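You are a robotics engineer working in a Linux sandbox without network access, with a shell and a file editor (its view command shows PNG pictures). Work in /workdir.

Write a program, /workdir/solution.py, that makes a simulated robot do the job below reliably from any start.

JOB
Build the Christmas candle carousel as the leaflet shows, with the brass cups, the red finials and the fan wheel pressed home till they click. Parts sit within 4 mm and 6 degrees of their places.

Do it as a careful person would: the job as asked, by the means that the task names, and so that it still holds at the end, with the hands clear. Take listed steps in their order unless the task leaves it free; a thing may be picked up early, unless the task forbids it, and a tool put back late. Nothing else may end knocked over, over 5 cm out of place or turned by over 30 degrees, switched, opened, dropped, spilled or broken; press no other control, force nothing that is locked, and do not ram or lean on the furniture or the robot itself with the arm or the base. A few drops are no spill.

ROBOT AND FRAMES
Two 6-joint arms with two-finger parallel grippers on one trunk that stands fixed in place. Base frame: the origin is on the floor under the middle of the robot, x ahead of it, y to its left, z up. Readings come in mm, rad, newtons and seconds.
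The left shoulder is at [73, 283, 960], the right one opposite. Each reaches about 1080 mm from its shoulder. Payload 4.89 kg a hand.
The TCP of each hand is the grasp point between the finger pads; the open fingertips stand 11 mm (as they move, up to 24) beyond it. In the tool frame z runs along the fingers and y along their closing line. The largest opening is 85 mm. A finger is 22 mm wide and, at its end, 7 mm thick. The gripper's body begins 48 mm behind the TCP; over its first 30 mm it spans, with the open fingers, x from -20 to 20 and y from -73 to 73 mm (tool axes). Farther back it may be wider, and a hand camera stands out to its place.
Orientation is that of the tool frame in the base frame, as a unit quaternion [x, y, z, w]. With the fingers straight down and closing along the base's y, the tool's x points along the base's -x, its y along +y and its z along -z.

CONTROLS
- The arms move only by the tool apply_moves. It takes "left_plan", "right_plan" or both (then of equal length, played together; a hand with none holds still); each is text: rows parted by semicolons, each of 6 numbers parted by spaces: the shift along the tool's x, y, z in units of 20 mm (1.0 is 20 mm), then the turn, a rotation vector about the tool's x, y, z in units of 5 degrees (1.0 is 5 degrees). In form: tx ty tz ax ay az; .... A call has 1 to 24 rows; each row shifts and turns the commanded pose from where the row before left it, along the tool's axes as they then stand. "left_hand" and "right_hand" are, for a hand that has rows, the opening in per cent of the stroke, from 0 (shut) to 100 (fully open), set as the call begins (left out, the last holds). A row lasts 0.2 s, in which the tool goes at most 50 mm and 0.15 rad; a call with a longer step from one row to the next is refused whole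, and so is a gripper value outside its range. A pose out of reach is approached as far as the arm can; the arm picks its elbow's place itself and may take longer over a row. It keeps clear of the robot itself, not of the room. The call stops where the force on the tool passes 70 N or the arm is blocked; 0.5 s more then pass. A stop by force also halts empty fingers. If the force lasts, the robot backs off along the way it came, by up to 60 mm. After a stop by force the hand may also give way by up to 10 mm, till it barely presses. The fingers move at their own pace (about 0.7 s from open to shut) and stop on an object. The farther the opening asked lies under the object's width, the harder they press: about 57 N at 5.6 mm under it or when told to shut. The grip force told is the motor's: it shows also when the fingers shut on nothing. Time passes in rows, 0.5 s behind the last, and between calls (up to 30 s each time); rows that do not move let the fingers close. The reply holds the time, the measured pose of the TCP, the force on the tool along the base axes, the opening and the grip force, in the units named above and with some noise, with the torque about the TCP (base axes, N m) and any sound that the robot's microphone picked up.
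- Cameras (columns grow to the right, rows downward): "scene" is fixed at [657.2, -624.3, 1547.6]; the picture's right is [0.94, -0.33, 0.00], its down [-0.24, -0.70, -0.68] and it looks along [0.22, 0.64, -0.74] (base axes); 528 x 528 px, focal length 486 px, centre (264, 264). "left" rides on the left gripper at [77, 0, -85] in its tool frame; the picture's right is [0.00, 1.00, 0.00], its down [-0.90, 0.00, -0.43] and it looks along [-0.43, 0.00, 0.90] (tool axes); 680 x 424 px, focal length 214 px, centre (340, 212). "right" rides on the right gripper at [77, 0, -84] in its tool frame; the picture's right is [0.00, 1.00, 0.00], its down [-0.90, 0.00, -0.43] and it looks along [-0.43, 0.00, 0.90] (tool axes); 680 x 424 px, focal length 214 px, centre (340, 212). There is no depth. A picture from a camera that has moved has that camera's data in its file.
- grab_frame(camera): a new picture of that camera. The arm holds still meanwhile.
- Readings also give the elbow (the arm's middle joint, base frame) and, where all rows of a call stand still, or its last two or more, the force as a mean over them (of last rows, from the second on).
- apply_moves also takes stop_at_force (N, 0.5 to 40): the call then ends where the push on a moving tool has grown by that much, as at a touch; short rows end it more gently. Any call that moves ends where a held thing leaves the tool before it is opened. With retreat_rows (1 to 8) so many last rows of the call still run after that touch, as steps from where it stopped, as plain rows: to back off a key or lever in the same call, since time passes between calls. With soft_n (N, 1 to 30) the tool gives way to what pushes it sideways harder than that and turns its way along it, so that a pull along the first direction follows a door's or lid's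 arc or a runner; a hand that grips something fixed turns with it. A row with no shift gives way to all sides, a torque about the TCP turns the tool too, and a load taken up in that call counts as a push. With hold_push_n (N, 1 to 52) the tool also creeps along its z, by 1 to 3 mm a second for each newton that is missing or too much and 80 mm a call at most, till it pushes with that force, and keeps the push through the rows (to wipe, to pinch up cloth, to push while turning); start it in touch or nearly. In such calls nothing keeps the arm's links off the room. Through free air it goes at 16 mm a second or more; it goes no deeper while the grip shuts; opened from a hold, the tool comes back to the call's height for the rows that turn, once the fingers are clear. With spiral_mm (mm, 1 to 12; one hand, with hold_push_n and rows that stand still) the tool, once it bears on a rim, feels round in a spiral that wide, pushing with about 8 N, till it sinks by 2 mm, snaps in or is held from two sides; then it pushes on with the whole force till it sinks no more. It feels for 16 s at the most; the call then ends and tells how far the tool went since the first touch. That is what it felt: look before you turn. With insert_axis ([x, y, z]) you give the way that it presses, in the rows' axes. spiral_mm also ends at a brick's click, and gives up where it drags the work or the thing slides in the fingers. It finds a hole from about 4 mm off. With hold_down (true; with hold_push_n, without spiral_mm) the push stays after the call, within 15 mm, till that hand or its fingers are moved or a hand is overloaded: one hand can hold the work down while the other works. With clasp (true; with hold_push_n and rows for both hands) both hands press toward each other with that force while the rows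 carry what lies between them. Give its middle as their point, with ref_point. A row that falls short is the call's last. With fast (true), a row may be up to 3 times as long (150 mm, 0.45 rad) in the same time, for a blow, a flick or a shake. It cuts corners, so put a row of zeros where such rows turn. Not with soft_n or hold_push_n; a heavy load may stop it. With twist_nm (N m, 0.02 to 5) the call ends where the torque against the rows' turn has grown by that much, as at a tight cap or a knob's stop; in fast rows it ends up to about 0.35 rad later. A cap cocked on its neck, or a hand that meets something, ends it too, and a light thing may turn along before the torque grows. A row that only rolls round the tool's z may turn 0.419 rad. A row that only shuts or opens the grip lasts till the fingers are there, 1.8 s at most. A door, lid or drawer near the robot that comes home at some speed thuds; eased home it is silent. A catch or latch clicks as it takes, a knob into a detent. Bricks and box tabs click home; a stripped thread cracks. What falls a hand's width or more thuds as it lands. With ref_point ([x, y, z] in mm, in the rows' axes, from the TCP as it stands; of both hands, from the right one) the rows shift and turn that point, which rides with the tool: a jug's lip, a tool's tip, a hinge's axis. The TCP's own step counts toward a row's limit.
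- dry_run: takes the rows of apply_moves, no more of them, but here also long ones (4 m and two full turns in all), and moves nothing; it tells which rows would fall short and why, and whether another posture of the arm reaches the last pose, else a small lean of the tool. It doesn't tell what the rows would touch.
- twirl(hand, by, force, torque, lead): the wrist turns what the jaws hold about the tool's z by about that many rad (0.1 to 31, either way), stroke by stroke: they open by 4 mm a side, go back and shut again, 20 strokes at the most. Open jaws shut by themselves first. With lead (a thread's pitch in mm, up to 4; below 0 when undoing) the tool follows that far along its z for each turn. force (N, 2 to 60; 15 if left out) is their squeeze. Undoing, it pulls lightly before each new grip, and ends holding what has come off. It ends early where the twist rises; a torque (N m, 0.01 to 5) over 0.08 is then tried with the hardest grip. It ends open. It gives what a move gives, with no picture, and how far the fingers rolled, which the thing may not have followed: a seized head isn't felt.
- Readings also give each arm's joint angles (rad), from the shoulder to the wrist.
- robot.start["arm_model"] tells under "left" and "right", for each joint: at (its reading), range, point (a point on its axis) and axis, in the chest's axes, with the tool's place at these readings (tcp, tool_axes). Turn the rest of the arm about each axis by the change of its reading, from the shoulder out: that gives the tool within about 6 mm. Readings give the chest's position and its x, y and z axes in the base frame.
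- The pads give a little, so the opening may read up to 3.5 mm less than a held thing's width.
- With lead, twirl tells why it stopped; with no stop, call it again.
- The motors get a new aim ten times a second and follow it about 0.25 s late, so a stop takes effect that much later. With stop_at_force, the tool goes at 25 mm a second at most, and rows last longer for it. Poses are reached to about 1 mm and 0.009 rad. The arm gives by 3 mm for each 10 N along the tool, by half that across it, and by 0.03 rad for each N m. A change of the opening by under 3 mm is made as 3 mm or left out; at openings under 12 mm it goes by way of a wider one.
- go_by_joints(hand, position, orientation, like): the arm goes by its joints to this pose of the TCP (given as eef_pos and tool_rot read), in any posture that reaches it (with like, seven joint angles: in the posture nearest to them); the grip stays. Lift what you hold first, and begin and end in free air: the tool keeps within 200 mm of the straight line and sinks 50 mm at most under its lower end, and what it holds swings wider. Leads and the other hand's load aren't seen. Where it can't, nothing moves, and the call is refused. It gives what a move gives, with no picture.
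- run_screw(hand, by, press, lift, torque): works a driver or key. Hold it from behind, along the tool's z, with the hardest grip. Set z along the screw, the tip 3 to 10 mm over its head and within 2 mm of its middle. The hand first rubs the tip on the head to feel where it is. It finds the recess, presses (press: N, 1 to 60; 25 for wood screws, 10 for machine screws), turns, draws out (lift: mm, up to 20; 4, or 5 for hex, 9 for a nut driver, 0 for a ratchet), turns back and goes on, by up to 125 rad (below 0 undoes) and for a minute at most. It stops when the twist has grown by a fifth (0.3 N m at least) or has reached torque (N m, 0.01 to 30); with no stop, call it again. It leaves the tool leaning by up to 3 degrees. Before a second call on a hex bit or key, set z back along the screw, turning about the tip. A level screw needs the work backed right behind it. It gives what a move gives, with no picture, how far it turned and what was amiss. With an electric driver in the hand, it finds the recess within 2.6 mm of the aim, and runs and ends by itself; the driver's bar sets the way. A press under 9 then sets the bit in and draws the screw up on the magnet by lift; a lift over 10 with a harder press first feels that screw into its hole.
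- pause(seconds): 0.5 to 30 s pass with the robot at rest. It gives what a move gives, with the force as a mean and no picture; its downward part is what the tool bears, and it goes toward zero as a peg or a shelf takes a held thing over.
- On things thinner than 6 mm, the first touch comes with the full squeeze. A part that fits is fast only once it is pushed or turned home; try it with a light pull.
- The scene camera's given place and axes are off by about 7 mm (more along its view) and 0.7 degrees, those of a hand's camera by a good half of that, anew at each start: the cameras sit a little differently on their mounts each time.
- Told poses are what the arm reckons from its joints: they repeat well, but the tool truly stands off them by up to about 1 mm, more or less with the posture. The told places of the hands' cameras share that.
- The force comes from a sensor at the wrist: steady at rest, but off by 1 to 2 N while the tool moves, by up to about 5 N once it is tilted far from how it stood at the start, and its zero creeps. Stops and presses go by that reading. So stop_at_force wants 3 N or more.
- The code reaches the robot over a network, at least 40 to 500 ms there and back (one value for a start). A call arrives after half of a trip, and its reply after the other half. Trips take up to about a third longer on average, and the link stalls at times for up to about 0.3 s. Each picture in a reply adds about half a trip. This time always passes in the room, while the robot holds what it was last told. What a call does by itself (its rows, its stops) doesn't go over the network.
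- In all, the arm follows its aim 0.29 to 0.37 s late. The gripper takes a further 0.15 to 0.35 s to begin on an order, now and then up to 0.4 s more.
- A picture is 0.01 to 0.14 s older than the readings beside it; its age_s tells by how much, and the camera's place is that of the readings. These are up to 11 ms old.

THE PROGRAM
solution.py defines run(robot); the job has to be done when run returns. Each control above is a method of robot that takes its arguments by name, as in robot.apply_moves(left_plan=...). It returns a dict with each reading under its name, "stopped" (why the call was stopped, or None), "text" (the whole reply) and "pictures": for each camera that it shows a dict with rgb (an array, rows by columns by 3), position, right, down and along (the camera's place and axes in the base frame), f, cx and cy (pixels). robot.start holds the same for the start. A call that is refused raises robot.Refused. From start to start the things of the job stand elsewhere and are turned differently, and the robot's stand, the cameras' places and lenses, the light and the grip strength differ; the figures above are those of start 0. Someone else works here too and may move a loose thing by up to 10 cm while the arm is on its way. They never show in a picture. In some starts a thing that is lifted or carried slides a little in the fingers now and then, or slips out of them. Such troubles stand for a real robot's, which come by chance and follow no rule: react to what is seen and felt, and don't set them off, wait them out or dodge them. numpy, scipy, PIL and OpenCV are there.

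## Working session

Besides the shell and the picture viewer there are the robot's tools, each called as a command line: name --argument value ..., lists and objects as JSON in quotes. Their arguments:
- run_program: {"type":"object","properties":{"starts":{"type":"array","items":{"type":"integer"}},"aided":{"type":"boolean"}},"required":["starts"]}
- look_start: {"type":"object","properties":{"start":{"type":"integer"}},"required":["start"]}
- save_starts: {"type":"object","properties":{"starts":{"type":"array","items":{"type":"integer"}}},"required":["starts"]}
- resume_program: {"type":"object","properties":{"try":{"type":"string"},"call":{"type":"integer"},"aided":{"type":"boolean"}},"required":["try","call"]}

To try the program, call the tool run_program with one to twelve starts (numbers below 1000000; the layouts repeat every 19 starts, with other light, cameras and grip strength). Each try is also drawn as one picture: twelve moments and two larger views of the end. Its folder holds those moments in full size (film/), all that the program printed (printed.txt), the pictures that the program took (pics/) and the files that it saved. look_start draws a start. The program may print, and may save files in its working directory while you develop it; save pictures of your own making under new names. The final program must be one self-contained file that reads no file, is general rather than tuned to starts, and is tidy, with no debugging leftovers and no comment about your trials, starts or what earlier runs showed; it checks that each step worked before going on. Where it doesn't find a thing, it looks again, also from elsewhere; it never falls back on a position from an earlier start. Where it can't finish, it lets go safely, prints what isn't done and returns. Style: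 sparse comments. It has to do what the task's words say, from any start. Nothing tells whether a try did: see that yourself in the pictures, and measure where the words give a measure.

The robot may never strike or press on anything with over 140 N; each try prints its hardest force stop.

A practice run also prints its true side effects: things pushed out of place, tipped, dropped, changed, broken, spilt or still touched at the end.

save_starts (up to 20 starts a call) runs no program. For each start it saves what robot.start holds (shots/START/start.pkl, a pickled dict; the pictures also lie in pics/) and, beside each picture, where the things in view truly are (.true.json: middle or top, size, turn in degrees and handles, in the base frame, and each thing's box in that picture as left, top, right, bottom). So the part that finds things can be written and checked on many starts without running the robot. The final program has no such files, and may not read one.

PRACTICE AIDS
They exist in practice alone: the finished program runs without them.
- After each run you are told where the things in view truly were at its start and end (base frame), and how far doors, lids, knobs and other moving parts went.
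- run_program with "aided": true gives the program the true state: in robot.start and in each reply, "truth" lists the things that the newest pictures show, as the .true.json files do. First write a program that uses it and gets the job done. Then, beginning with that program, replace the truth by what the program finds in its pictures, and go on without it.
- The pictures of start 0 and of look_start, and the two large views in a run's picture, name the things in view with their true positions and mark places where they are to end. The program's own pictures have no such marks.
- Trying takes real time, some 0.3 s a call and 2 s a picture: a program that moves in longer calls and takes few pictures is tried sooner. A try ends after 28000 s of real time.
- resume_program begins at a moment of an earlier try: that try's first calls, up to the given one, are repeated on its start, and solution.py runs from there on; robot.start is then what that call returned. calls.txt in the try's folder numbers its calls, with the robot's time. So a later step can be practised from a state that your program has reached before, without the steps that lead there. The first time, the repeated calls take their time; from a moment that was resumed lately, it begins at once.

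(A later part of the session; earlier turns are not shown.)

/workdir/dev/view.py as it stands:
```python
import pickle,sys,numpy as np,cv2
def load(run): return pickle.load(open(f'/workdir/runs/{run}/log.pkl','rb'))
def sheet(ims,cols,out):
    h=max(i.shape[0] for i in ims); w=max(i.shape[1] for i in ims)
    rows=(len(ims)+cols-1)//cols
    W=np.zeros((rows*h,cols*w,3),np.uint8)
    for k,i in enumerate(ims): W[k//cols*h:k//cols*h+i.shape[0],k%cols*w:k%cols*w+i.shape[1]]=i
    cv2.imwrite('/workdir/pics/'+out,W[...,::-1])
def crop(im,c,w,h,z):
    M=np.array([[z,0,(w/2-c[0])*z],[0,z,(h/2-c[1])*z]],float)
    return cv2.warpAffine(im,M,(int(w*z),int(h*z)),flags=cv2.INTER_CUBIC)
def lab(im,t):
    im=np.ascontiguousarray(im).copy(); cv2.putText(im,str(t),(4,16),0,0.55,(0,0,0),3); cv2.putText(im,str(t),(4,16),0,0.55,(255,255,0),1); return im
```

run_program --starts '[29,30,31,32,33,34,35,36,37]' --aided true

```text
start 29: the program ran to its end; ended at 26 s after 29 calls; force stops 0; side effects: none; picture: runs/005_start29/film.png
truly, at the start (base frame, mm): carousel base middle [960.0, 10.0, 750.0], turned -98.0 degrees; turntable middle [1059.0, -397.0, 831.0], turned 80.0 degrees; fir tree middle [782.0, 423.0, 751.0], turned -10.0 degrees; fir tree middle [745.0, 416.0, 772.0], turned -116.0 degrees; fir tree middle [785.0, 97.0, 772.0], turned 64.0 degrees; pillar middle [843.0, 325.0, 821.0], turned -90.0 degrees; pillar middle [843.0, 265.0, 821.0], turned -90.0 degrees; cross bar middle [809.0, 2.0, 747.0], turned -89.0 degrees; candle middle [859.0, -207.0, 778.0], turned -90.0 degrees; candle middle [859.0, -269.0, 778.0], turned -90.0 degrees; candle middle [859.0, -331.0, 778.0], turned -90.0 degrees; candle middle [859.0, -393.0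, 778.0], turned -90.0 degrees; star middle [725.0, 154.0, 770.0], turned -22.0 degrees; finial middle [732.0, 246.0, 750.0], turned -59.0 degrees; finial middle [744.0, -238.0, 750.0], turned 3.0 degrees; candle cup middle [744.0, -377.0, 754.0], turned 103.0 degrees
truly, at the end (base frame, mm): carousel base middle [960.0, 10.0, 750.0], turned -98.0 degrees; turntable middle [1059.0, -397.0, 831.0], turned 80.0 degrees; fir tree middle [782.0, 423.0, 751.0], turned -10.0 degrees; fir tree middle [745.0, 416.0, 772.0], turned -116.0 degrees; fir tree middle [785.0, 97.0, 772.0], turned 64.0 degrees; pillar middle [843.0, 325.0, 821.0], turned -90.0 degrees; pillar middle [843.0, 265.0, 821.0], turned -90.0 degrees; cross bar middle [809.0, 2.0, 747.0], turned -89.0 degrees; candle middle [859.0, -207.0, 778.0], turned -90.0 degrees; candle middle [859.0, -269.0, 778.0], turned -90.0 degrees; candle middle [859.0, -331.0, 778.0], turned -90.0 degrees; candle middle [859.0, -393.0, 778.0], turned -90.0 degrees; star middle [725.0, 154.0, 770.0], turned -22.0 degrees; finial middle [732.0, 246.0, 750.0], turned -59.0 degrees; finial middle [744.0, -238.0, 750.0], turned 3.0 degrees; candle cup middle [744.0, -377.0, 754.0], turned 103.0 degrees

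start 30: the program ran to its end; ended at 29 s after 29 calls; force stops 0; side effects: none; picture: runs/005_start30/film.png
truly, at the start (base frame, mm): carousel base middle [921.0, 96.0, 750.0], turned -105.0 degrees; turntable middle [1061.0, -140.0, 827.0], turned 90.0 degrees; fir tree middle [730.0, 492.0, 772.0], turned 98.0 degrees; fir tree middle [719.0, 160.0, 772.0], turned 94.0 degrees; fir tree middle [741.0, 238.0, 772.0], turned 139.0 degrees; pillar middle [808.0, 427.0, 821.0], turned -87.0 degrees; pillar middle [811.0, 367.0, 821.0], turned -87.0 degrees; cross bar middle [672.0, 124.0, 747.0], turned 94.0 degrees; candle middle [834.0, -77.0, 778.0], turned -81.0 degrees; candle middle [844.0, -138.0, 778.0], turned -81.0 degrees; candle middle [854.0, -199.0, 778.0], turned -81.0 degrees; candle middle [864.0, -260.0, 778.0], turned -81.0 degrees; star middle [744.0, 57.0, 770.0], turned -92.0 degrees; finial middle [671.0, 391.0, 750.0], turned -113.0 degrees; finial middle [842.0, -400.0, 750.0], turned 73.0 degrees; candle cup middle [695.0, -163.0, 754.0], turned -33.0 degrees
truly, at the end (base frame, mm): carousel base middle [921.0, 96.0, 750.0], turned -105.0 degrees; turntable middle [1061.0, -140.0, 827.0], turned 90.0 degrees; fir tree middle [730.0, 492.0, 772.0], turned 98.0 degrees; fir tree middle [719.0, 160.0, 772.0], turned 94.0 degrees; fir tree middle [741.0, 238.0, 772.0], turned 139.0 degrees; pillar middle [808.0, 427.0, 821.0], turned -87.0 degrees; pillar middle [811.0, 367.0, 821.0], turned -87.0 degrees; cross bar middle [672.0, 124.0, 747.0], turned 94.0 degrees; candle middle [834.0, -77.0, 778.0], turned -81.0 degrees; candle middle [844.0, -138.0, 778.0], turned -81.0 degrees; candle middle [854.0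, -199.0, 778.0], turned -81.0 degrees; candle middle [864.0, -260.0, 778.0], turned -81.0 degrees; star middle [744.0, 57.0, 770.0], turned -92.0 degrees; finial middle [671.0, 391.0, 750.0], turned -113.0 degrees; finial middle [842.0, -400.0, 750.0], turned 73.0 degrees; candle cup middle [695.0, -163.0, 754.0], turned -33.0 degrees

start 31: the program ran to its end; ended at 29 s after 29 calls; force stops 0; side effects: none; picture: runs/005_start31/film.png
truly, at the start (base frame, mm): carousel base middle [935.0, 95.0, 750.0], turned 103.0 degrees; turntable middle [960.0, -285.0, 831.0], turned 46.0 degrees; fir tree middle [744.0, 231.0, 772.0], turned 89.0 degrees; fir tree middle [687.0, 345.0, 772.0], turned -7.0 degrees; fir tree middle [666.0, 253.0, 772.0], turned -80.0 degrees; pillar middle [793.0, 425.0, 821.0], turned -90.0 degrees; pillar middle [793.0, 365.0, 821.0], turned -90.0 degrees; cross bar middle [732.0, 44.0, 747.0], turned 122.0 degrees; candle middle [809.0, -107.0, 778.0], turned -90.0 degrees; candle middle [809.0, -169.0, 778.0], turned -90.0 degrees; candle middle [809.0, -231.0, 778.0], turned -90.0 degrees; candle middle [809.0, -293.0, 778.0], turned -90.0 degrees; star middle [716.0, 546.0, 770.0], turned 71.0 degrees; finial middle [769.0, 170.0, 750.0], turned 170.0 degrees; finial middle [691.0, -238.0, 750.0], turned -13.0 degrees; candle cup middle [700.0, -298.0, 754.0], turned -169.0 degrees
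truly, at the end (base frame, mm): carousel base middle [935.0, 95.0, 750.0], turned 103.0 degrees; turntable middle [960.0, -285.0, 831.0], turned 46.0 degrees; fir tree middle [744.0, 231.0, 772.0], turned 89.0 degrees; fir tree middle [687.0, 345.0, 772.0], turned -7.0 degrees; fir tree middle [666.0, 253.0, 772.0], turned -80.0 degrees; pillar middle [793.0, 425.0, 821.0], turned -90.0 degrees; pillar middle [793.0, 365.0, 821.0], turned -90.0 degrees; cross bar middle [732.0, 44.0, 747.0], turned 122.0 degrees; candle middle [809.0, -107.0, 778.0], turned -90.0 degrees; candle middle [809.0, -169.0, 778.0], turned -90.0 degrees; candle middle [809.0, -231.0, 778.0], turned -90.0 degrees; candle middle [809.0, -293.0, 778.0], turned -90.0 degrees; star middle [716.0, 546.0, 770.0], turned 71.0 degrees; finial middle [769.0, 170.0, 750.0], turned 170.0 degrees; finial middle [691.0, -238.0, 750.0], turned -13.0 degrees; candle cup middle [700.0, -298.0, 754.0], turned -169.0 degrees

start 32: the program ran to its end; ended at 37 s after 29 calls; force stops 0; side effects: none; picture: runs/005_start32/film.png
truly, at the start (base frame, mm): carousel base middle [925.0, 33.0, 750.0], turned -85.0 degrees; turntable middle [989.0, -302.0, 827.0], turned -121.0 degrees; fir tree middle [739.0, 457.0, 772.0], turned -121.0 degrees; fir tree middle [665.0, 367.0, 772.0], turned 74.0 degrees; fir tree middle [700.0, 60.0, 772.0], turned 122.0 degrees; pillar middle [793.0, 375.0, 821.0], turned -90.0 degrees; pillar middle [793.0, 315.0, 821.0], turned -90.0 degrees; cross bar middle [682.0, 18.0, 747.0], turned -78.0 degrees; candle middle [803.0, -184.0, 778.0], turned -90.0 degrees; candle middle [802.0, -246.0, 778.0], turned -90.0 degrees; candle middle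 [802.0, -308.0, 778.0], turned -90.0 degrees; candle middle [802.0, -370.0, 778.0], turned -90.0 degrees; star middle [675.0, 302.0, 770.0], turned -47.0 degrees; finial middle [769.0, 147.0, 750.0], turned -66.0 degrees; finial middle [768.0, -9.0, 750.0], turned 41.0 degrees; candle cup middle [870.0, -209.0, 754.0], turned -129.0 degrees
truly, at the end (base frame, mm): carousel base middle [925.0, 33.0, 750.0], turned -85.0 degrees; turntable middle [989.0, -302.0, 827.0], turned -121.0 degrees; fir tree middle [739.0, 457.0, 772.0], turned -121.0 degrees; fir tree middle [665.0, 367.0, 772.0], turned 74.0 degrees; fir tree middle [700.0, 60.0, 772.0], turned 122.0 degrees; pillar middle [793.0, 375.0, 821.0], turned -90.0 degrees; pillar middle [793.0, 315.0, 821.0], turned -90.0 degrees; cross bar middle [682.0, 18.0, 747.0], turned -78.0 degrees; candle middle [803.0, -184.0, 778.0], turned -90.0 degrees; candle middle [802.0, -246.0, 778.0], turned -90.0 degrees; candle middle [802.0, -308.0, 778.0], turned -90.0 degrees; candle middle [802.0, -370.0, 778.0], turned -90.0 degrees; star middle [675.0, 302.0, 770.0], turned -47.0 degrees; finial middle [769.0, 147.0, 750.0], turned -66.0 degrees; finial middle [768.0, -9.0, 750.0], turned 41.0 degrees; candle cup middle [870.0, -209.0, 754.0], turned -129.0 degrees

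start 33: the program ran to its end; ended at 39 s after 29 calls; force stops 0; side effects: none; picture: runs/005_start33/film.png
truly, at the start (base frame, mm): carousel base middle [843.0, 36.0, 750.0], turned 84.0 degrees; turntable middle [898.0, -265.0, 837.0], turned -93.0 degrees; fir tree middle [622.0, 84.0, 772.0], turned 163.0 degrees; fir tree middle [694.0, 122.0, 772.0], turned -5.0 degrees; fir tree middle [620.0, 335.0, 772.0], turned -15.0 degrees; pillar middle [745.0, 360.0, 821.0], turned -86.0 degrees; pillar middle [750.0, 300.0, 821.0], turned -86.0 degrees; cross bar middle [694.0, -5.0, 747.0], turned -87.0 degrees; candle middle [791.0, -209.0, 778.0], turned -87.0 degrees; candle middle [795.0, -271.0, 778.0], turned -87.0 degrees; candle middle [798.0, -332.0, 778.0], turned -87.0 degrees; candle middle [801.0, -394.0, 778.0], turned -87.0 degrees; star middle [630.0, 280.0, 770.0], turned -88.0 degrees; finial middle [682.0, 169.0, 750.0], turned 98.0 degrees; finial middle [666.0, -253.0, 750.0], turned -82.0 degrees; candle cup middle [895.0, -363.0, 754.0], turned 119.0 degrees
truly, at the end (base frame, mm): carousel base middle [843.0, 36.0, 750.0], turned 84.0 degrees; turntable middle [898.0, -265.0, 837.0], turned -93.0 degrees; fir tree middle [622.0, 84.0, 772.0], turned 163.0 degrees; fir tree middle [694.0, 122.0, 772.0], turned -5.0 degrees; fir tree middle [620.0, 335.0, 772.0], turned -15.0 degrees; pillar middle [745.0, 360.0, 821.0], turned -86.0 degrees; pillar middle [750.0, 300.0, 821.0], turned -86.0 degrees; cross bar middle [694.0, -5.0, 747.0], turned -87.0 degrees; candle middle [791.0, -209.0, 778.0], turned -87.0 degrees; candle middle [795.0, -271.0, 778.0], turned -87.0 degrees; candle middle [798.0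, -332.0, 778.0], turned -87.0 degrees; candle middle [801.0, -394.0, 778.0], turned -87.0 degrees; star middle [630.0, 280.0, 770.0], turned -88.0 degrees; finial middle [682.0, 169.0, 750.0], turned 98.0 degrees; finial middle [666.0, -253.0, 750.0], turned -82.0 degrees; candle cup middle [895.0, -363.0, 754.0], turned 119.0 degrees

start 34: the program ran to its end; ended at 29 s after 29 calls; force stops 0; side effects: none; picture: runs/005_start34/film.png
truly, at the start (base frame, mm): carousel base middle [887.0, 63.0, 750.0], turned -86.0 degrees; turntable middle [967.0, -321.0, 831.0], turned 125.0 degrees; fir tree middle [744.0, 503.0, 772.0], turned 71.0 degrees; fir tree middle [872.0, 521.0, 772.0], turned -167.0 degrees; fir tree middle [782.0, 418.0, 783.0], turned -54.0 degrees; pillar middle [837.0, 479.0, 821.0], turned -89.0 degrees; pillar middle [838.0, 419.0, 821.0], turned -89.0 degrees; cross bar middle [744.0, 138.0, 747.0], turned -88.0 degrees; candle middle [809.0, -107.0, 778.0], turned -90.0 degrees; candle middle [809.0, -169.0, 778.0], turned -90.0 degrees; candle middle [809.0, -231.0, 778.0], turned -90.0 degrees; candle middle [809.0, -293.0, 778.0], turned -90.0 degrees; star middle [708.0, 6.0, 770.0], turned -33.0 degrees; finial middle [733.0, -46.0, 750.0], turned 164.0 degrees; finial middle [866.0, -97.0, 750.0], turned -172.0 degrees; candle cup middle [686.0, -124.0, 754.0], turned 167.0 degrees
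truly, at the end (base frame, mm): carousel base middle [887.0, 63.0, 750.0], turned -86.0 degrees; turntable middle [967.0, -321.0, 831.0], turned 125.0 degrees; fir tree middle [744.0, 503.0, 772.0], turned 71.0 degrees; fir tree middle [872.0, 521.0, 772.0], turned -167.0 degrees; fir tree middle [782.0, 418.0, 783.0], turned -54.0 degrees; pillar middle [837.0, 479.0, 821.0], turned -89.0 degrees; pillar middle [838.0, 419.0, 821.0], turned -89.0 degrees; cross bar middle [744.0, 138.0, 747.0], turned -88.0 degrees; candle middle [809.0, -107.0, 778.0], turned -90.0 degrees; candle middle [809.0, -169.0, 778.0], turned -90.0 degrees; candle middle [809.0, -231.0, 778.0], turned -90.0 degrees; candle middle [809.0, -293.0, 778.0], turned -90.0 degrees; star middle [708.0, 6.0, 770.0], turned -33.0 degrees; finial middle [733.0, -46.0, 750.0], turned 164.0 degrees; finial middle [866.0, -97.0, 750.0], turned -172.0 degrees; candle cup middle [686.0, -124.0, 754.0], turned 167.0 degrees

start 35: the program ran to its end; ended at 39 s after 29 calls; force stops 0; side effects: none; picture: runs/005_start35/film.png
truly, at the start (base frame, mm): carousel base middle [948.0, 134.0, 750.0], turned 103.0 degrees; turntable middle [968.0, -65.0, 837.0], turned -83.0 degrees; fir tree middle [677.0, 475.0, 772.0], turned -61.0 degrees; fir tree middle [672.0, 540.0, 772.0], turned -163.0 degrees; fir tree middle [676.0, 43.0, 772.0], turned 49.0 degrees; pillar middle [793.0, 475.0, 821.0], turned -90.0 degrees; pillar middle [793.0, 415.0, 821.0], turned -90.0 degrees; cross bar middle [786.0, 132.0, 747.0], turned -89.0 degrees; candle middle [815.0, -36.0, 778.0], turned -90.0 degrees; candle middle [815.0, -98.0, 778.0], turned -90.0 degrees; candle middle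 [815.0, -160.0, 778.0], turned -90.0 degrees; candle middle [815.0, -222.0, 778.0], turned -90.0 degrees; star middle [689.0, 406.0, 770.0], turned 31.0 degrees; finial middle [846.0, 613.0, 750.0], turned -110.0 degrees; finial middle [944.0, -164.0, 750.0], turned -124.0 degrees; candle cup middle [699.0, -169.0, 754.0], turned 98.0 degrees
truly, at the end (base frame, mm): carousel base middle [948.0, 134.0, 750.0], turned 103.0 degrees; turntable middle [968.0, -65.0, 837.0], turned -83.0 degrees; fir tree middle [677.0, 475.0, 772.0], turned -61.0 degrees; fir tree middle [672.0, 540.0, 772.0], turned -163.0 degrees; fir tree middle [676.0, 43.0, 772.0], turned 49.0 degrees; pillar middle [793.0, 475.0, 821.0], turned -90.0 degrees; pillar middle [793.0, 415.0, 821.0], turned -90.0 degrees; cross bar middle [786.0, 132.0, 747.0], turned -89.0 degrees; candle middle [815.0, -36.0, 778.0], turned -90.0 degrees; candle middle [815.0, -98.0, 778.0], turned -90.0 degrees; candle middle [815.0, -160.0, 778.0], turned -90.0 degrees; candle middle [815.0, -222.0, 778.0], turned -90.0 degrees; star middle [689.0, 406.0, 770.0], turned 31.0 degrees; finial middle [846.0, 613.0, 750.0], turned -110.0 degrees; finial middle [944.0, -164.0, 750.0], turned -124.0 degrees; candle cup middle [699.0, -169.0, 754.0], turned 98.0 degrees

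start 36: the program ran to its end; ended at 35 s after 29 calls; force stops 0; side effects: none; picture: runs/005_start36/film.png
truly, at the start (base frame, mm): carousel base middle [935.0, -16.0, 750.0], turned 43.0 degrees; turntable middle [963.0, -262.0, 837.0], turned -80.0 degrees; fir tree middle [676.0, 192.0, 772.0], turned -21.0 degrees; fir tree middle [839.0, 399.0, 772.0], turned -126.0 degrees; fir tree middle [688.0, 336.0, 772.0], turned 47.0 degrees; pillar middle [793.0, 325.0, 821.0], turned -90.0 degrees; pillar middle [793.0, 265.0, 821.0], turned -90.0 degrees; cross bar middle [750.0, -8.0, 747.0], turned -89.0 degrees; candle middle [813.0, -207.0, 778.0], turned -85.0 degrees; candle middle [819.0, -269.0, 778.0], turned -85.0 degrees; candle middle [824.0, -331.0, 778.0], turned -85.0 degrees; candle middle [830.0, -392.0, 778.0], turned -85.0 degrees; star middle [867.0, 258.0, 770.0], turned -155.0 degrees; finial middle [707.0, 116.0, 750.0], turned 89.0 degrees; finial middle [685.0, -54.0, 750.0], turned -101.0 degrees; candle cup middle [723.0, -216.0, 752.0], turned -98.0 degrees
truly, at the end (base frame, mm): carousel base middle [935.0, -16.0, 750.0], turned 43.0 degrees; turntable middle [963.0, -262.0, 837.0], turned -80.0 degrees; fir tree middle [676.0, 192.0, 772.0], turned -21.0 degrees; fir tree middle [839.0, 399.0, 772.0], turned -126.0 degrees; fir tree middle [688.0, 336.0, 772.0], turned 47.0 degrees; pillar middle [793.0, 325.0, 821.0], turned -90.0 degrees; pillar middle [793.0, 265.0, 821.0], turned -90.0 degrees; cross bar middle [750.0, -8.0, 747.0], turned -89.0 degrees; candle middle [813.0, -207.0, 778.0], turned -85.0 degrees; candle middle [819.0, -269.0, 778.0], turned -85.0 degrees; candle middle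 [824.0, -331.0, 778.0], turned -85.0 degrees; candle middle [830.0, -392.0, 778.0], turned -85.0 degrees; star middle [867.0, 258.0, 770.0], turned -155.0 degrees; finial middle [707.0, 116.0, 750.0], turned 89.0 degrees; finial middle [685.0, -54.0, 750.0], turned -101.0 degrees; candle cup middle [723.0, -216.0, 752.0], turned -98.0 degrees

start 37: the program ran to its end; ended at 26 s after 29 calls; force stops 0; side effects: none; picture: runs/005_start37/film.png
truly, at the start (base frame, mm): carousel base middle [911.0, -20.0, 750.0], turned -95.0 degrees; turntable middle [955.0, -356.0, 831.0], turned 76.0 degrees; fir tree middle [747.0, 405.0, 772.0], turned 6.0 degrees; fir tree middle [700.0, 430.0, 751.0], turned -149.0 degrees; fir tree middle [734.0, 96.0, 772.0], turned -52.0 degrees; pillar middle [762.0, 336.0, 821.0], turned -91.0 degrees; pillar middle [761.0, 276.0, 821.0], turned -91.0 degrees; cross bar middle [750.0, 0.0, 747.0], turned -95.0 degrees; candle middle [809.0, -207.0, 778.0], turned -90.0 degrees; candle middle [809.0, -269.0, 778.0], turned -90.0 degrees; candle middle [809.0, -331.0, 778.0], turned -90.0 degrees; candle middle [809.0, -393.0, 778.0], turned -90.0 degrees; star middle [770.0, 151.0, 770.0], turned 160.0 degrees; finial middle [694.0, -5.0, 750.0], turned 76.0 degrees; finial middle [652.0, -341.0, 750.0], turned -141.0 degrees; candle cup middle [744.0, -129.0, 754.0], turned -179.0 degrees
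truly, at the end (base frame, mm): carousel base middle [911.0, -20.0, 750.0], turned -95.0 degrees; turntable middle [955.0, -356.0, 831.0], turned 76.0 degrees; fir tree middle [747.0, 405.0, 772.0], turned 6.0 degrees; fir tree middle [700.0, 430.0, 751.0], turned -149.0 degrees; fir tree middle [734.0, 96.0, 772.0], turned -52.0 degrees; pillar middle [762.0, 336.0, 821.0], turned -91.0 degrees; pillar middle [761.0, 276.0, 821.0], turned -91.0 degrees; cross bar middle [750.0, 0.0, 747.0], turned -95.0 degrees; candle middle [809.0, -207.0, 778.0], turned -90.0 degrees; candle middle [809.0, -269.0, 778.0], turned -90.0 degrees; candle middle [809.0, -331.0, 778.0], turned -90.0 degrees; candle middle [809.0, -393.0, 778.0], turned -90.0 degrees; star middle [770.0, 151.0, 770.0], turned 160.0 degrees; finial middle [694.0, -5.0, 750.0], turned 76.0 degrees; finial middle [652.0, -341.0, 750.0], turned -141.0 degrees; candle cup middle [744.0, -129.0, 754.0], turned -179.0 degrees
```

```bash
cd /workdir; cat > dev/ba.py <<'E'
import sys,glob,pickle,numpy as np,cv2
sys.path.insert(0,'/workdir/dev')
from view import *
from scipy.spatial.transform import Rotation as Rot
from scipy.optimize import least_squares
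np.set_printoptions(precision=2,suppress=True,linewidth=170)
def camRp(p):
    R=np.c_[p['right'],p['down'],p['along']]; u,_,vt=np.linalg.svd(R); return u@vt,np.array(p['position'])
def told_mount(L,h):
    Rs=[];ps=[]
    for e in L:
        if e['cam']!=h: continue
        R,p=camRp(e['pic']); Rt=Rot.from_quat(e['last'][h+'_tool_rot']).as_matrix()
        Rs.append(Rt.T@R); ps.append(Rt.T@(p-e['last'][h+'_eef_pos']))
    return Rot.from_matrix(Rs).mean().as_matrix(),np.mean(ps,0)
sift=cv2.SIFT_create(contrastThreshold=0.015,enable_precise_upscale=True)
def tracks(pics):
    g=np.array([cv2.cvtColor(p['rgb'],cv2.COLOR_RGB2GRAY) for p in pics])
    mask=(cv2.dilate((np.median(g,0)<45).astype(np.uint8),np.ones((11,11)))==0).astype(np.uint8)
    F=[sift.detectAndCompute(x,mask) for x in g]
    M=[]
    for i in range(len(pics)):
        for j in range(i):
            m=cv2.BFMatcher().knnMatch(F[i][1],F[j][1],2)
            for a,b in m:
                if a.distance<0.75*b.distance: M.append((i,j,*F[i][0][a.queryIdx].pt,*F[j][0][a.trainIdx].pt))
    return np.array(M)
def solve(pics,M,free=6,off=0.5):
    RP=[camRp(p) for p in pics]; Rs=np.array([r for r,p in RP]); Ps=np.array([p for r,p in RP])
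    i=M[:,0].astype(int); j=M[:,1].astype(int)
    def geo(x):
        x=np.r_[x,np.zeros(10-len(x))]
        dR=Rot.from_rotvec(np.radians(x[3:6])).as_matrix()
        def ray(k,uv):
            n=(uv+off-[340+x[8],212+x[9]])/(213.7+x[6]); n=n*(1+x[7]*0.01*(n**2).sum(1,keepdims=True))
            d=np.c_[n,np.ones(len(k))]; s=np.linalg.norm(d,axis=1); d/=s[:,None]
            return Ps[k]+Rs[k]@x[:3],np.einsum('nab,nb->na',Rs[k]@dR,d),s
        a,da,sa=ray(i,M[:,2:4]); b,db,sb=ray(j,M[:,4:6])
        n=np.cross(da,db); nn=np.linalg.norm(n,axis=1); n/=nn[:,None]
        w=b-a; ta=(np.cross(w,db)*n).sum(1)/nn; tb=(np.cross(w,da)*n).sum(1)/nn
        return (w*n).sum(1)/np.hypot(ta/sa,tb/sb)*213.7,ta,tb,a+ta[:,None]*da
    e,ta,tb,X=geo(np.zeros(6)); ok=(abs(e)<5)&(ta>80)&(tb>80)&(ta<1200)&(X[:,2]>700)
    x=np.zeros(free)
    for sc in (1,0.3):
        r=least_squares(lambda x:geo(x)[0][ok],x,loss='cauchy',f_scale=sc); x=r.x
    e,ta,tb,X=geo(x); e=e[ok]
    return x,1.48*np.median(abs(e)),ok.sum(),np.sqrt(np.diag(np.linalg.inv(r.jac.T@r.jac)))*0.3
if __name__=='__main__':
    out={}
    for run in sorted(glob.glob('/workdir/runs/00[45]_*')):
        run=run.split('/')[-1]; L=load(run)
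        for h in('left','right'):
            pics=[e['pic'] for e in L if e['cam']==h]; M=tracks(pics)
            Rm,pm=told_mount(L,h)
            x,s,n,sd=solve(pics,M); x2,s2,_,sd2=solve(pics,M,10)
            out[run,h]=(Rm,pm,x,M)
            print(run[-2:],h[0],'told',pm,np.degrees(Rot.from_matrix(Rm).as_euler('zyx')),'d',x,'%.2f'%s,n,'| intr',x2[6:],'%.2f'%s2)
    print(sd,sd2)
    pickle.dump(out,open('/workdir/dev/ba.pkl','wb'))
E
time python3 dev/ba.py
```

```text
19 l told [ 77.33   0.4  -83.92] [ 89.97 -25.46  -0.03] d [ 2.21 -3.54  4.31  0.19 -0.31 -0.07] 0.32 1789 | intr [ 0.56 -0.02 -0.1   0.36] 0.33
19 r told [ 76.55  -0.95 -84.44] [ 89.98 -25.48  -0.02] d [ 3.61  1.61 -5.54 -0.28 -0.19  0.43] 0.31 1359 | intr [ 0.26  0.06  0.01 -0.3 ] 0.31
20 l told [ 76.7   -0.65 -83.75] [ 90.   -25.53  -0.  ] d [ 1.35  3.04  2.01 -0.11  0.16 -0.24] 0.47 1115 | intr [ 2.92 -0.14  0.03  1.22] 0.45
20 r told [ 76.76   0.73 -84.32] [ 90.   -25.54   0.05] d [-2.32  0.42 -0.04 -0.12 -0.27 -0.1 ] 0.31 1616 | intr [ 0.66 -0.06  0.16  0.8 ] 0.31
21 l told [ 76.55  -0.27 -83.89] [ 89.94 -25.48  -0.  ] d [ 1.05  1.31 -3.3  -0.09  0.02  0.14] 0.34 1023 | intr [ 1.51 -0.12  0.01  1.01] 0.35
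21 r told [ 77.39   0.54 -84.58] [ 89.89 -25.5   -0.02] d [-0.15 -3.89  4.41 -0.07  0.07  0.29] 0.38 1303 | intr [ 1.61 -0.11 -0.18  0.16] 0.36
22 l told [ 77.66   0.18 -83.75] [ 89.99 -25.48   0.03] d [ 2.29  2.49 -0.13  0.03  0.12 -0.12] 0.29 1689 | intr [ 1.04 -0.13  0.07  0.59] 0.29
22 r told [ 76.02  -0.48 -84.23] [ 90.02 -25.46   0.04] d [ 5.6   1.78  0.15 -0.55  0.38  0.36] 0.29 705 | intr [ 1.95 -0.06 -0.55  0.4 ] 0.28
23 l told [ 77.07  -0.75 -83.78] [ 90.   -25.51  -0.08] d [ 0.76 -4.19 -1.91 -0.03 -0.1   0.25] 0.31 1747 | intr [-0.15  0.09 -0.3   0.41] 0.30
23 r told [ 76.97   0.78 -84.22] [ 89.89 -25.52  -0.08] d [ 2.43  5.01  2.6  -0.09 -0.15  0.08] 0.38 967 | intr [ 3.02 -0.19  0.38  0.8 ] 0.37
24 l told [ 77.04   0.51 -83.7 ] [ 90.14 -25.49   0.03] d [  1.15   2.58 -10.16  -0.05   0.39  -0.05] 0.38 1492 | intr [-0.64 -0.05 -0.36 -0.07] 0.37
24 r told [ 76.99  -0.91 -84.53] [ 90.16 -25.5    0.05] d [-2.68  1.59  4.06 -0.58  0.29 -0.05] 0.50 796 | intr [ 0.58 -0.05 -0.74 -0.62] 0.49
25 l told [ 77.3    0.38 -84.16] [ 89.99 -25.5   -0.08] d [-0.85  1.42 13.1   0.06  0.03 -0.08] 0.39 1077 | intr [0.06 0.06 0.05 0.58] 0.37
25 r told [ 78.65  -0.62 -83.55] [ 89.98 -25.5   -0.1 ] d [ 0.82  6.86  9.55 -0.34  0.21  0.31] 0.45 908 | intr [ 1.87 -0.26 -0.49  1.18] 0.43
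26 l told [ 76.43   0.01 -83.83] [ 89.98 -25.44   0.05] d [-1.37 -1.49 -7.56 -0.18  0.12  0.01] 0.33 2311 | intr [ 1.8  -0.15  0.01  0.44] 0.33
26 r told [ 77.44   0.03 -84.38] [ 90.01 -25.43   0.05] d [-4.02 -1.54 -0.31  0.03  0.52 -0.32] 0.46 970 | intr [ 1.42 -0.02  0.19  0.32] 0.45
27 l told [ 76.51  -0.33 -83.59] [ 90.03 -25.41  -0.01] d [ 5.49  0.58 -7.35  0.25  0.08 -0.07] 0.46 978 | intr [ 0.01 -0.09  0.14  0.41] 0.45
27 r told [ 77.65   0.63 -84.65] [ 90.01 -25.47  -0.03] d [-2.46  1.32  3.11 -0.2  -0.05 -0.22] 0.36 1373 | intr [ 0.25 -0.04 -0.07 -0.01] 0.37
28 l told [ 77.57   0.   -83.88] [ 90.03 -25.51   0.02] d [-2.16 -0.22  5.81 -0.55  0.13  0.02] 0.31 1501 | intr [ 1.17 -0.1   0.01  0.62] 0.31
28 r told [ 75.86   0.01 -84.46] [ 90.02 -25.53   0.04] d [ 2.65 -1.   -2.7   0.08 -0.11  0.31] 0.46 1025 | intr [1.05 0.02 0.13 0.51] 0.47
29 l told [ 77.35  -0.53 -83.5 ] [ 89.99 -25.44   0.01] d [ 0.98 -1.85 -9.66  0.25  0.15 -0.05] 0.48 1118 | intr [ 1.72 -0.02 -0.18  1.22] 0.48
29 r told [ 76.14   0.76 -84.29] [ 90.02 -25.38  -0.  ] d [-0.08  2.19  6.47  0.55  0.1   0.09] 0.36 1559 | intr [0.23 0.11 0.08 0.24] 0.36
30 l told [ 76.83  -0.4  -83.94] [ 89.95 -25.5   -0.05] d [ 0.08  0.16 -3.81  0.   -0.33  0.04] 0.30 1297 | intr [ 0.59 -0.04 -0.08  0.33] 0.31
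30 r told [ 77.01   0.59 -84.31] [ 89.97 -25.5   -0.01] d [-6.5  -3.59  0.02  0.11  0.57  0.19] 0.39 1005 | intr [0.44 0.02 0.43 0.39] 0.38
31 l told [ 77.7   -0.13 -83.79] [ 90.03 -25.5    0.01] d [-5.32 -1.79 -6.96 -0.14  0.08 -0.52] 0.34 1962 | intr [-0.93  0.14  0.03 -0.47] 0.34
31 r told [ 76.05   0.14 -84.11] [ 90.04 -25.52   0.04] d [ 0.72 -5.86  6.97  0.3  -0.16 -0.17] 0.45 1259 | intr [ 1.75 -0.1  -0.28  0.89] 0.45
32 l told [ 77.    -0.4  -83.89] [ 89.97 -25.49   0.01] d [-1.1  -3.82 -7.4  -0.14 -0.27 -0.18] 0.36 1678 | intr [ 0.64 -0.11 -0.29  0.51] 0.37
32 r told [ 77.31   0.77 -84.15] [ 89.95 -25.48  -0.02] d [ 1.05  4.74  1.32  0.11 -0.14  0.17] 0.41 966 | intr [ 2.11 -0.11  0.32  0.91] 0.41
33 l told [ 77.38   0.46 -83.79] [ 90.03 -25.55  -0.01] d [-1.31 -1.59 12.7   0.25  0.37  0.07] 0.36 1259 | intr [ 1.54 -0.19 -0.4   0.74] 0.37
33 r told [ 78.01  -0.82 -83.66] [ 90.07 -25.52   0.06] d [ 4.43  6.11 -4.05 -0.06  0.04  0.15] 0.26 1602 | intr [ 0.41 -0.03 -0.04  0.38] 0.27
34 l told [ 77.04  -0.59 -83.63] [ 90.   -25.48   0.02] d [-0.19  5.36 -5.83  0.29  0.14 -0.3 ] 0.44 979 | intr [ 0.69 -0.04 -0.05  0.04] 0.44
34 r told [ 76.75   1.04 -84.43] [ 89.99 -25.48   0.08] d [ 1.62 -0.52 -2.46  0.12 -0.28  0.09] 0.41 1520 | intr [-0.08 -0.06 -0.12 -0.2 ] 0.41
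35 l told [ 77.35  -0.48 -84.06] [ 90.02 -25.52   0.05] d [-3.69  2.17 -5.02 -0.07 -0.02  0.19] 0.31 1734 | intr [ 1.49 -0.    0.02  0.77] 0.30
35 r told [ 76.24   0.65 -84.27] [ 89.99 -25.54   0.08] d [ 2.36  1.53 -6.76  0.16  0.09  0.05] 0.47 727 | intr [-1.45 -0.09  0.5  -0.43] 0.48
36 l told [ 76.59   0.66 -83.35] [ 90.02 -25.54   0.03] d [-0.16  1.55  8.03  0.23 -0.21 -0.08] 0.41 1439 | intr [ 0.98 -0.1  -0.2   0.4 ] 0.41
36 r told [ 77.51  -0.76 -84.35] [ 90.   -25.51   0.03] d [-1.02 -2.99 -0.98  0.16  0.5  -0.19] 0.32 1381 | intr [-0.13 -0.   -0.21 -0.15] 0.32
37 l told [ 77.22  -0.42 -83.59] [ 89.97 -25.44  -0.06] d [-3.69 -2.51  0.84 -0.09  0.48 -0.1 ] 0.44 946 | intr [0.83 0.04 0.14 0.5 ] 0.43
37 r told [ 76.17   0.69 -84.19] [ 89.96 -25.44  -0.06] d [-1.64  2.42 -9.51 -0.43  0.05  0.25] 0.39 1707 | intr [-0.95  0.11 -0.23  0.18] 0.38
[0.17 0.23 0.17 0.03 0.02 0.01] [0.25 0.27 0.76 0.06 0.03 0.02 0.41 0.05 0.16 0.25]
real	0m40.200s
user	1m3.187s
sys	0m2.679s
```

```bash
cd /workdir; python3 -c "
import sys; sys.path.insert(0,'dev')
from ba import *
L=load('004_start22')
for e in L:
    h=e['cam']
    if h=='right':
        R,p=camRp(e['pic']); Rt=Rot.from_quat(e['last'][h+'_tool_rot']).as_matrix()
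        print(Rt.T@(p-e['last'][h+'_eef_pos']),p-e['last'][h+'_eef_pos']-Rt@[77,0,-84],e['last'][h+'_width'],e['pic']['age_s'])
L=load('004_start20')
ims=np.array([e['pic']['rgb'] for e in L if e['cam']=='right'])
m=np.median(ims,0)
g=lambda im:(255*(im/255.)**0.5).astype(np.uint8)
c=crop(g(m),(200,324),340,200,4.5)
for u in range(40,370,20):
    x=int((u-30)*4.5); cv2.line(c,(x,0),(x,8),(255,0,0),1); cv2.putText(c,str(u),(x-12,22),0,0.45,(255,0,0),1)
for v in range(240,424,20):
    y=int((v-224)*4.5); cv2.line(c,(0,y),(8,y),(255,0,0),1); cv2.putText(c,str(v),(10,y+4),0,0.45,(255,0,0),1)
sheet([c],1,'a.png')
"
```

```text
[ 75.57  -0.46 -84.37] [ 1.39 -0.46  0.49] 85.1 0.088
[ 75.94  -0.28 -84.25] [ 1.07 -0.09  0.34] 85.1 0.082
[ 76.22  -0.25 -83.56] [ 0.88 -0.1  -0.27] 85.1 0.085
[ 75.86   0.22 -84.39] [1.04 0.22 0.62] 85.1 0.078
[ 75.45   0.17 -84.31] [ 1.3  -0.77  0.48] 85.1 0.081
[ 76.99  -1.48 -84.38] [ 1.43 -0.38  0.37] 85.1 0.097
[ 76.    -0.83 -83.78] [ 1.2  -0.35  0.39] 85.1 0.101
[ 76.58  -1.01 -84.08] [ 1.05 -0.21  0.24] 85.1 0.084
[ 75.58  -0.37 -84.93] [ 1.65 -0.08  0.54] 85.1 0.075
```

View /workdir/pics/a.png

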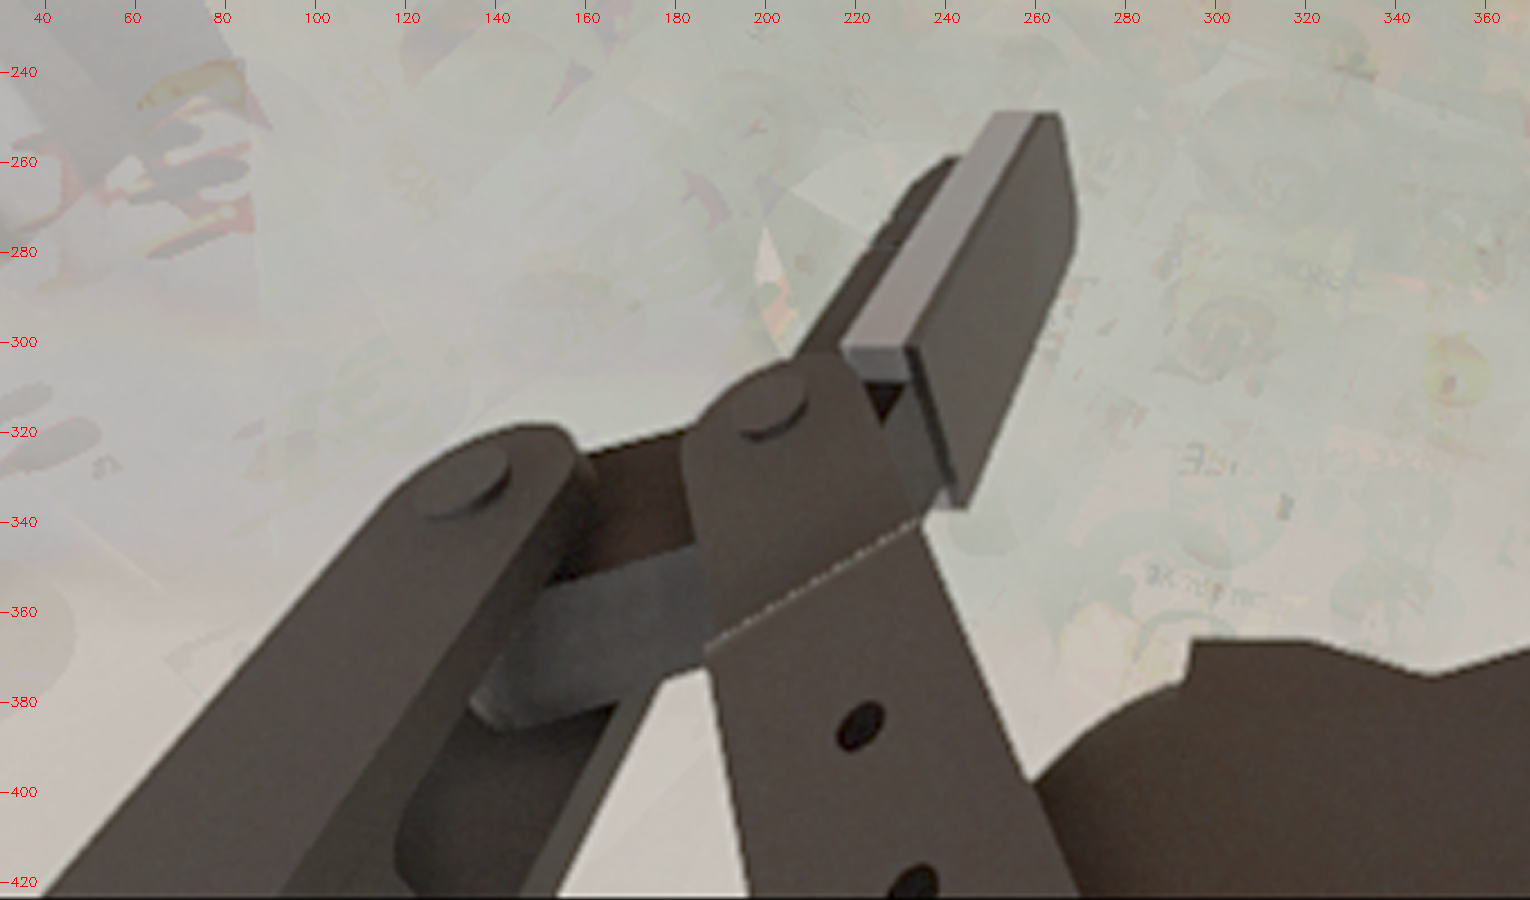

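```bash
cd /workdir; cat > dev/gripfit.py <<'E'
from ba import *
from scipy.ndimage import gaussian_filter1d
B=pickle.load(open('/workdir/dev/ba.pkl','rb'))
a=np.radians(25.5); R0=np.c_[[0,1,0],[-np.cos(a),0,-np.sin(a)],[-np.sin(a),0,np.cos(a)]]; P0=np.array([77,0,-84.])
keys=sorted(B); G=[]
for k in keys:
    G.append(np.median([cv2.cvtColor(e['pic']['rgb'],cv2.COLOR_RGB2GRAY) for e in load(k[0]) if e['cam']==k[1]],0).astype(np.float32))
X0=np.array([B[k][2] for k in keys])
def cam(x): return R0@Rot.from_rotvec(np.radians(x[3:6])).as_matrix(),P0+R0@x[:3]
def proj(x,P):
    R,p=cam(x); q=(P-p)@R; return q[...,:2]/q[...,2:]*213.7+[339.5,211.5]
ref=keys.index(('004_start20','right'))
def back(uv,xx):
    R,p=cam(X0[ref]); d=R@np.r_[(np.array(uv)-[339.5,211.5])/213.7,1]; return p+d*(xx-p[0])/d[0]
# ordered so that the bright side is on the left of a->b in the picture
E=[((254,248.5),11,(262,248.5),11),((265.5,251),9,(268.5,267),-5),((267,284),-11,(247,332),-11),((236,345),17,(256,393),17),
((195.5,419),17,(188.5,379),17),((48,413),13,(109,341),13),((173.5,381),-13,(156,417),-13),((165,323.7),5,(179,320),5),((298,365.5),-15,(317,365.5),-15),((325,367.3),-15,(343,372.5),-15),((210,298),7,(229,270),7)]
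S=np.array([[back(a,xa),back(b,xb)] for a,xa,b,xb in E])
T=np.linspace(0,1,9)
def pts(S):
    A=S[:,:1]+(S[:,1:]-S[:,:1])*T[None,:,None]; D=np.repeat(S[:,1:]-S[:,:1],len(T),1)
    m=np.array([1,-1,1]); return np.r_[A,A*m].reshape(-1,3),np.r_[D,-D*m].reshape(-1,3)
def meas(g,x,S,r):
    P,D=pts(S); u=proj(x,P); t=proj(x,P+D*0.01)-u; t/=np.linalg.norm(t,axis=1)[:,None]; n=np.c_[t[:,1],-t[:,0]]
    o=np.arange(-r-2,r+2.01,0.25)
    pr=np.mean([cv2.remap(g,*(u[:,None]+n[:,None]*o[None,:,None]+t[:,None]*k).astype(np.float32).transpose(2,0,1),cv2.INTER_LINEAR,borderMode=cv2.BORDER_REPLICATE) for k in(-1,0,1)],0)
    d=gaussian_filter1d(pr,3,axis=1,order=1)[:,8:-8]; o=o[8:-8]; i=d[:,1:-1].argmax(1)+1; k=np.arange(len(i))
    a,b,c=d[k,i-1],d[k,i],d[k,i+1]; off=o[i]+0.25*np.clip((a-c)/(2*(a-2*b+c)-1e-9),-1,1)
    return u+n*off[:,None],n,(b>1.5)&(u[:,1]<420)&(u[:,0]>3)&(u[:,0]<676)
X=X0.copy(); bias=np.zeros(len(X)); S0=S.copy()
for it,r in enumerate((7,5,3,2,2)):
    M=[meas(G[i],X[i],S,r) for i in range(len(X))]
    def res(v):
        S=v[:S0.size].reshape(S0.shape); Y=v[S0.size:].reshape(-1,7); P,_=pts(S)
        out=[(((proj(Y[i],P)-M[i][0])*M[i][1]).sum(1)+Y[i,6])*M[i][2]/0.2 for i in range(len(Y))]
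        D=S0[:,1]-S0[:,0]; D/=np.linalg.norm(D,axis=1)[:,None]
        return np.r_[np.concatenate(out),((Y[:,:6]-X0)/[.6,.6,.6,.1,.1,.1]).ravel()*0.5,Y[:,6]/0.3,((S-S0)*D[:,None]).sum(2).ravel(),(S-S0).ravel()/100]
    n=len(pts(S)[0]); sp=np.zeros((len(res(np.r_[S.ravel(),np.c_[X,bias].ravel()])),S.size+7*len(X)),bool); sp[n*len(X):]=1; sp[:,:S.size]=1
    for i in range(len(X)): sp[i*n:(i+1)*n,S.size+7*i:S.size+7*i+7]=1
    v=np.r_[S.ravel(),np.c_[X,bias].ravel()]
    for k in range(4):
        r0=res(v); J=np.array([(res(v+1e-4*np.eye(len(v))[j])-r0)/1e-4 for j in range(len(v))]).T
        w=1/(1+(r0/(2 if it>1 else 5))**2); w[n*len(X):]=1
        v=v-np.linalg.solve(J.T@(J*w[:,None]),J.T@(w*r0))
    S=v[:S.size].reshape(S.shape); Y=v[S.size:].reshape(-1,7); X=Y[:,:6]; bias=Y[:,6]
    e=res(v)[:n*len(X)].reshape(len(X),2,len(S),-1)*0.2
    print(it,'rms/edge',np.sqrt(np.minimum(e**2,1).mean((0,1,3))),'dX sd',(X-X0).std(0),'mean',(X-X0).mean(0),'bias',bias.mean(),bias.std())
print(np.round(S.reshape(-1,6),2)); print('mean X',X.mean(0),X.std(0)/np.sqrt(len(X)))
pickle.dump((S,dict(zip(keys,X))),open('/workdir/dev/grip.pkl','wb'))
E
cd dev; time python3 gripfit.py
```

```text
0 rms/edge [0.2  0.12 0.08 0.48 0.2  0.09 0.1  0.1  0.29 0.27 0.12] dX sd [0.33 0.55 0.37 0.07 0.08 0.08] mean [-0.02  0.01  0.01 -0.   -0.01  0.01] bias -0.03763348611814908 0.14509259343617706
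1 rms/edge [0.17 0.19 0.09 0.51 0.17 0.07 0.11 0.23 0.34 0.57 0.11] dX sd [0.38 0.58 0.46 0.06 0.08 0.08] mean [-0.03  0.02 -0.02 -0.   -0.    0.01] bias -0.02660262305688316 0.14353655125829723
2 rms/edge [0.18 0.19 0.18 0.39 0.09 0.05 0.31 0.25 0.29 0.05 0.12] dX sd [0.33 0.55 0.39 0.06 0.05 0.07] mean [-0.05 -0.    0.01  0.    0.01  0.01] bias -0.020574657072650476 0.14162474083486917
3 rms/edge [0.19 0.19 0.07 0.26 0.08 0.05 0.06 0.07 0.24 0.12 0.1 ] dX sd [0.33 0.55 0.37 0.05 0.05 0.07] mean [-0.05  0.   -0.   -0.    0.01  0.01] bias -0.024607640620137077 0.14609297559095144
4 rms/edge [0.16 0.3  0.06 0.25 0.08 0.05 0.07 0.07 0.17 0.15 0.1 ] dX sd [0.33 0.55 0.37 0.05 0.05 0.07] mean [-0.05  0.   -0.   -0.    0.01  0.01] bias -0.022998067678965572 0.1446688717895886
[[  9.23 -47.46  10.66   9.26 -43.29  10.43]
 [ 10.34 -43.35  12.67  -4.9  -43.17  12.76]
 [-11.67 -43.1    5.22 -11.99 -43.24 -23.13]
 [ 15.93 -31.34 -46.32  16.17 -21.76 -57.54]
 [ 16.4  -33.27 -62.49  16.32 -39.6  -55.09]
 [ 11.16 -72.24 -60.3   11.06 -74.52 -43.17]
 [-12.9  -62.68 -40.76 -13.19 -61.53 -50.95]
 [  6.09 -67.04 -31.72   6.15 -62.86 -30.25]
 [  8.92 -18.99 -47.2    9.08 -11.47 -47.28]
 [-25.23  -6.58 -28.27  29.23  -6.76 -58.58]
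 [  6.16 -56.68 -21.01   5.89 -56.78  -4.16]]
mean X [-0.05  0.42 -0.42 -0.03  0.07  0.03] [0.43 0.48 0.98 0.04 0.04 0.03]
real	0m8.702s
user	0m10.948s
sys	0m0.315s
```

```bash
cd /workdir/dev; python3 - <<'E'
s=open('gripfit.py').read()
s=s.replace("((265.5,251),9,(268.5,267),-5)","((266,253.5),7,(268.2,265.5),-4)").replace("((236,345),17,(256,393),17)","((237,347),16,(249,376.5),16)").replace("((298,365.5),-15,(317,365.5),-15),((325,367.3),-15,(343,372.5),-15)","((298,365.5),9,(317,365.5),9),((325,367.3),9,(343,372.5),9)")
s=s.replace("(S-S0).ravel()/100]","(S-S0).ravel()/100,(S[[1,2],:,1].ravel()+42.6)/0.03,(S[2,:,0]+11)/0.15,(S[1,:,2]-11)/0.3,np.diff(S[[0,2,3,4,5,6,7,8,9,10],:,0]).ravel()/0.02,np.diff(S[[0,1,8],:,2]).ravel()/0.02,(S[8,0,0]-S[9,0,0])/0.05]")
open('gripfit.py','w').write(s)
E
python3 gripfit.py | tail -14
```

```text
3 rms/edge [0.16 0.15 0.08 0.3  0.08 0.06 0.08 0.07 0.11 0.07 0.14] dX sd [0.34 0.57 0.36 0.08 0.05 0.07] mean [-0.05  0.27 -0.01 -0.01  0.01  0.01] bias -0.015299796986300475 0.145716410326728
4 rms/edge [0.17 0.12 0.07 0.28 0.08 0.05 0.09 0.08 0.11 0.07 0.08] dX sd [0.33 0.56 0.37 0.05 0.05 0.07] mean [-0.05  0.27 -0.02 -0.02  0.01  0.01] bias -0.030345672568787747 0.14287543625880234
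[[  9.91 -48.04   9.05   9.9  -42.94   9.04]
 [  7.46 -42.64  11.17  -4.06 -42.56  11.17]
 [-10.93 -42.61   5.23 -10.93 -42.6  -23.09]
 [ 16.54 -31.38 -46.44  16.55 -25.14 -53.75]
 [ 16.91 -33.25 -62.47  16.91 -39.59 -55.02]
 [ 11.81 -71.34 -60.19  11.81 -73.56 -42.7 ]
 [-11.99 -61.97 -40.69 -11.99 -60.66 -50.69]
 [  6.86 -66.62 -32.82   6.85 -62.51 -31.33]
 [  9.72 -14.56 -47.92   9.72  -9.07 -47.93]
 [  9.73  -6.8  -48.23   9.73  -1.6  -49.63]
 [  6.83 -55.93 -21.21   6.83 -55.85  -4.4 ]]
mean X [-0.05  0.69 -0.45 -0.04  0.07  0.03] [0.42 0.47 0.97 0.04 0.04 0.03]
```

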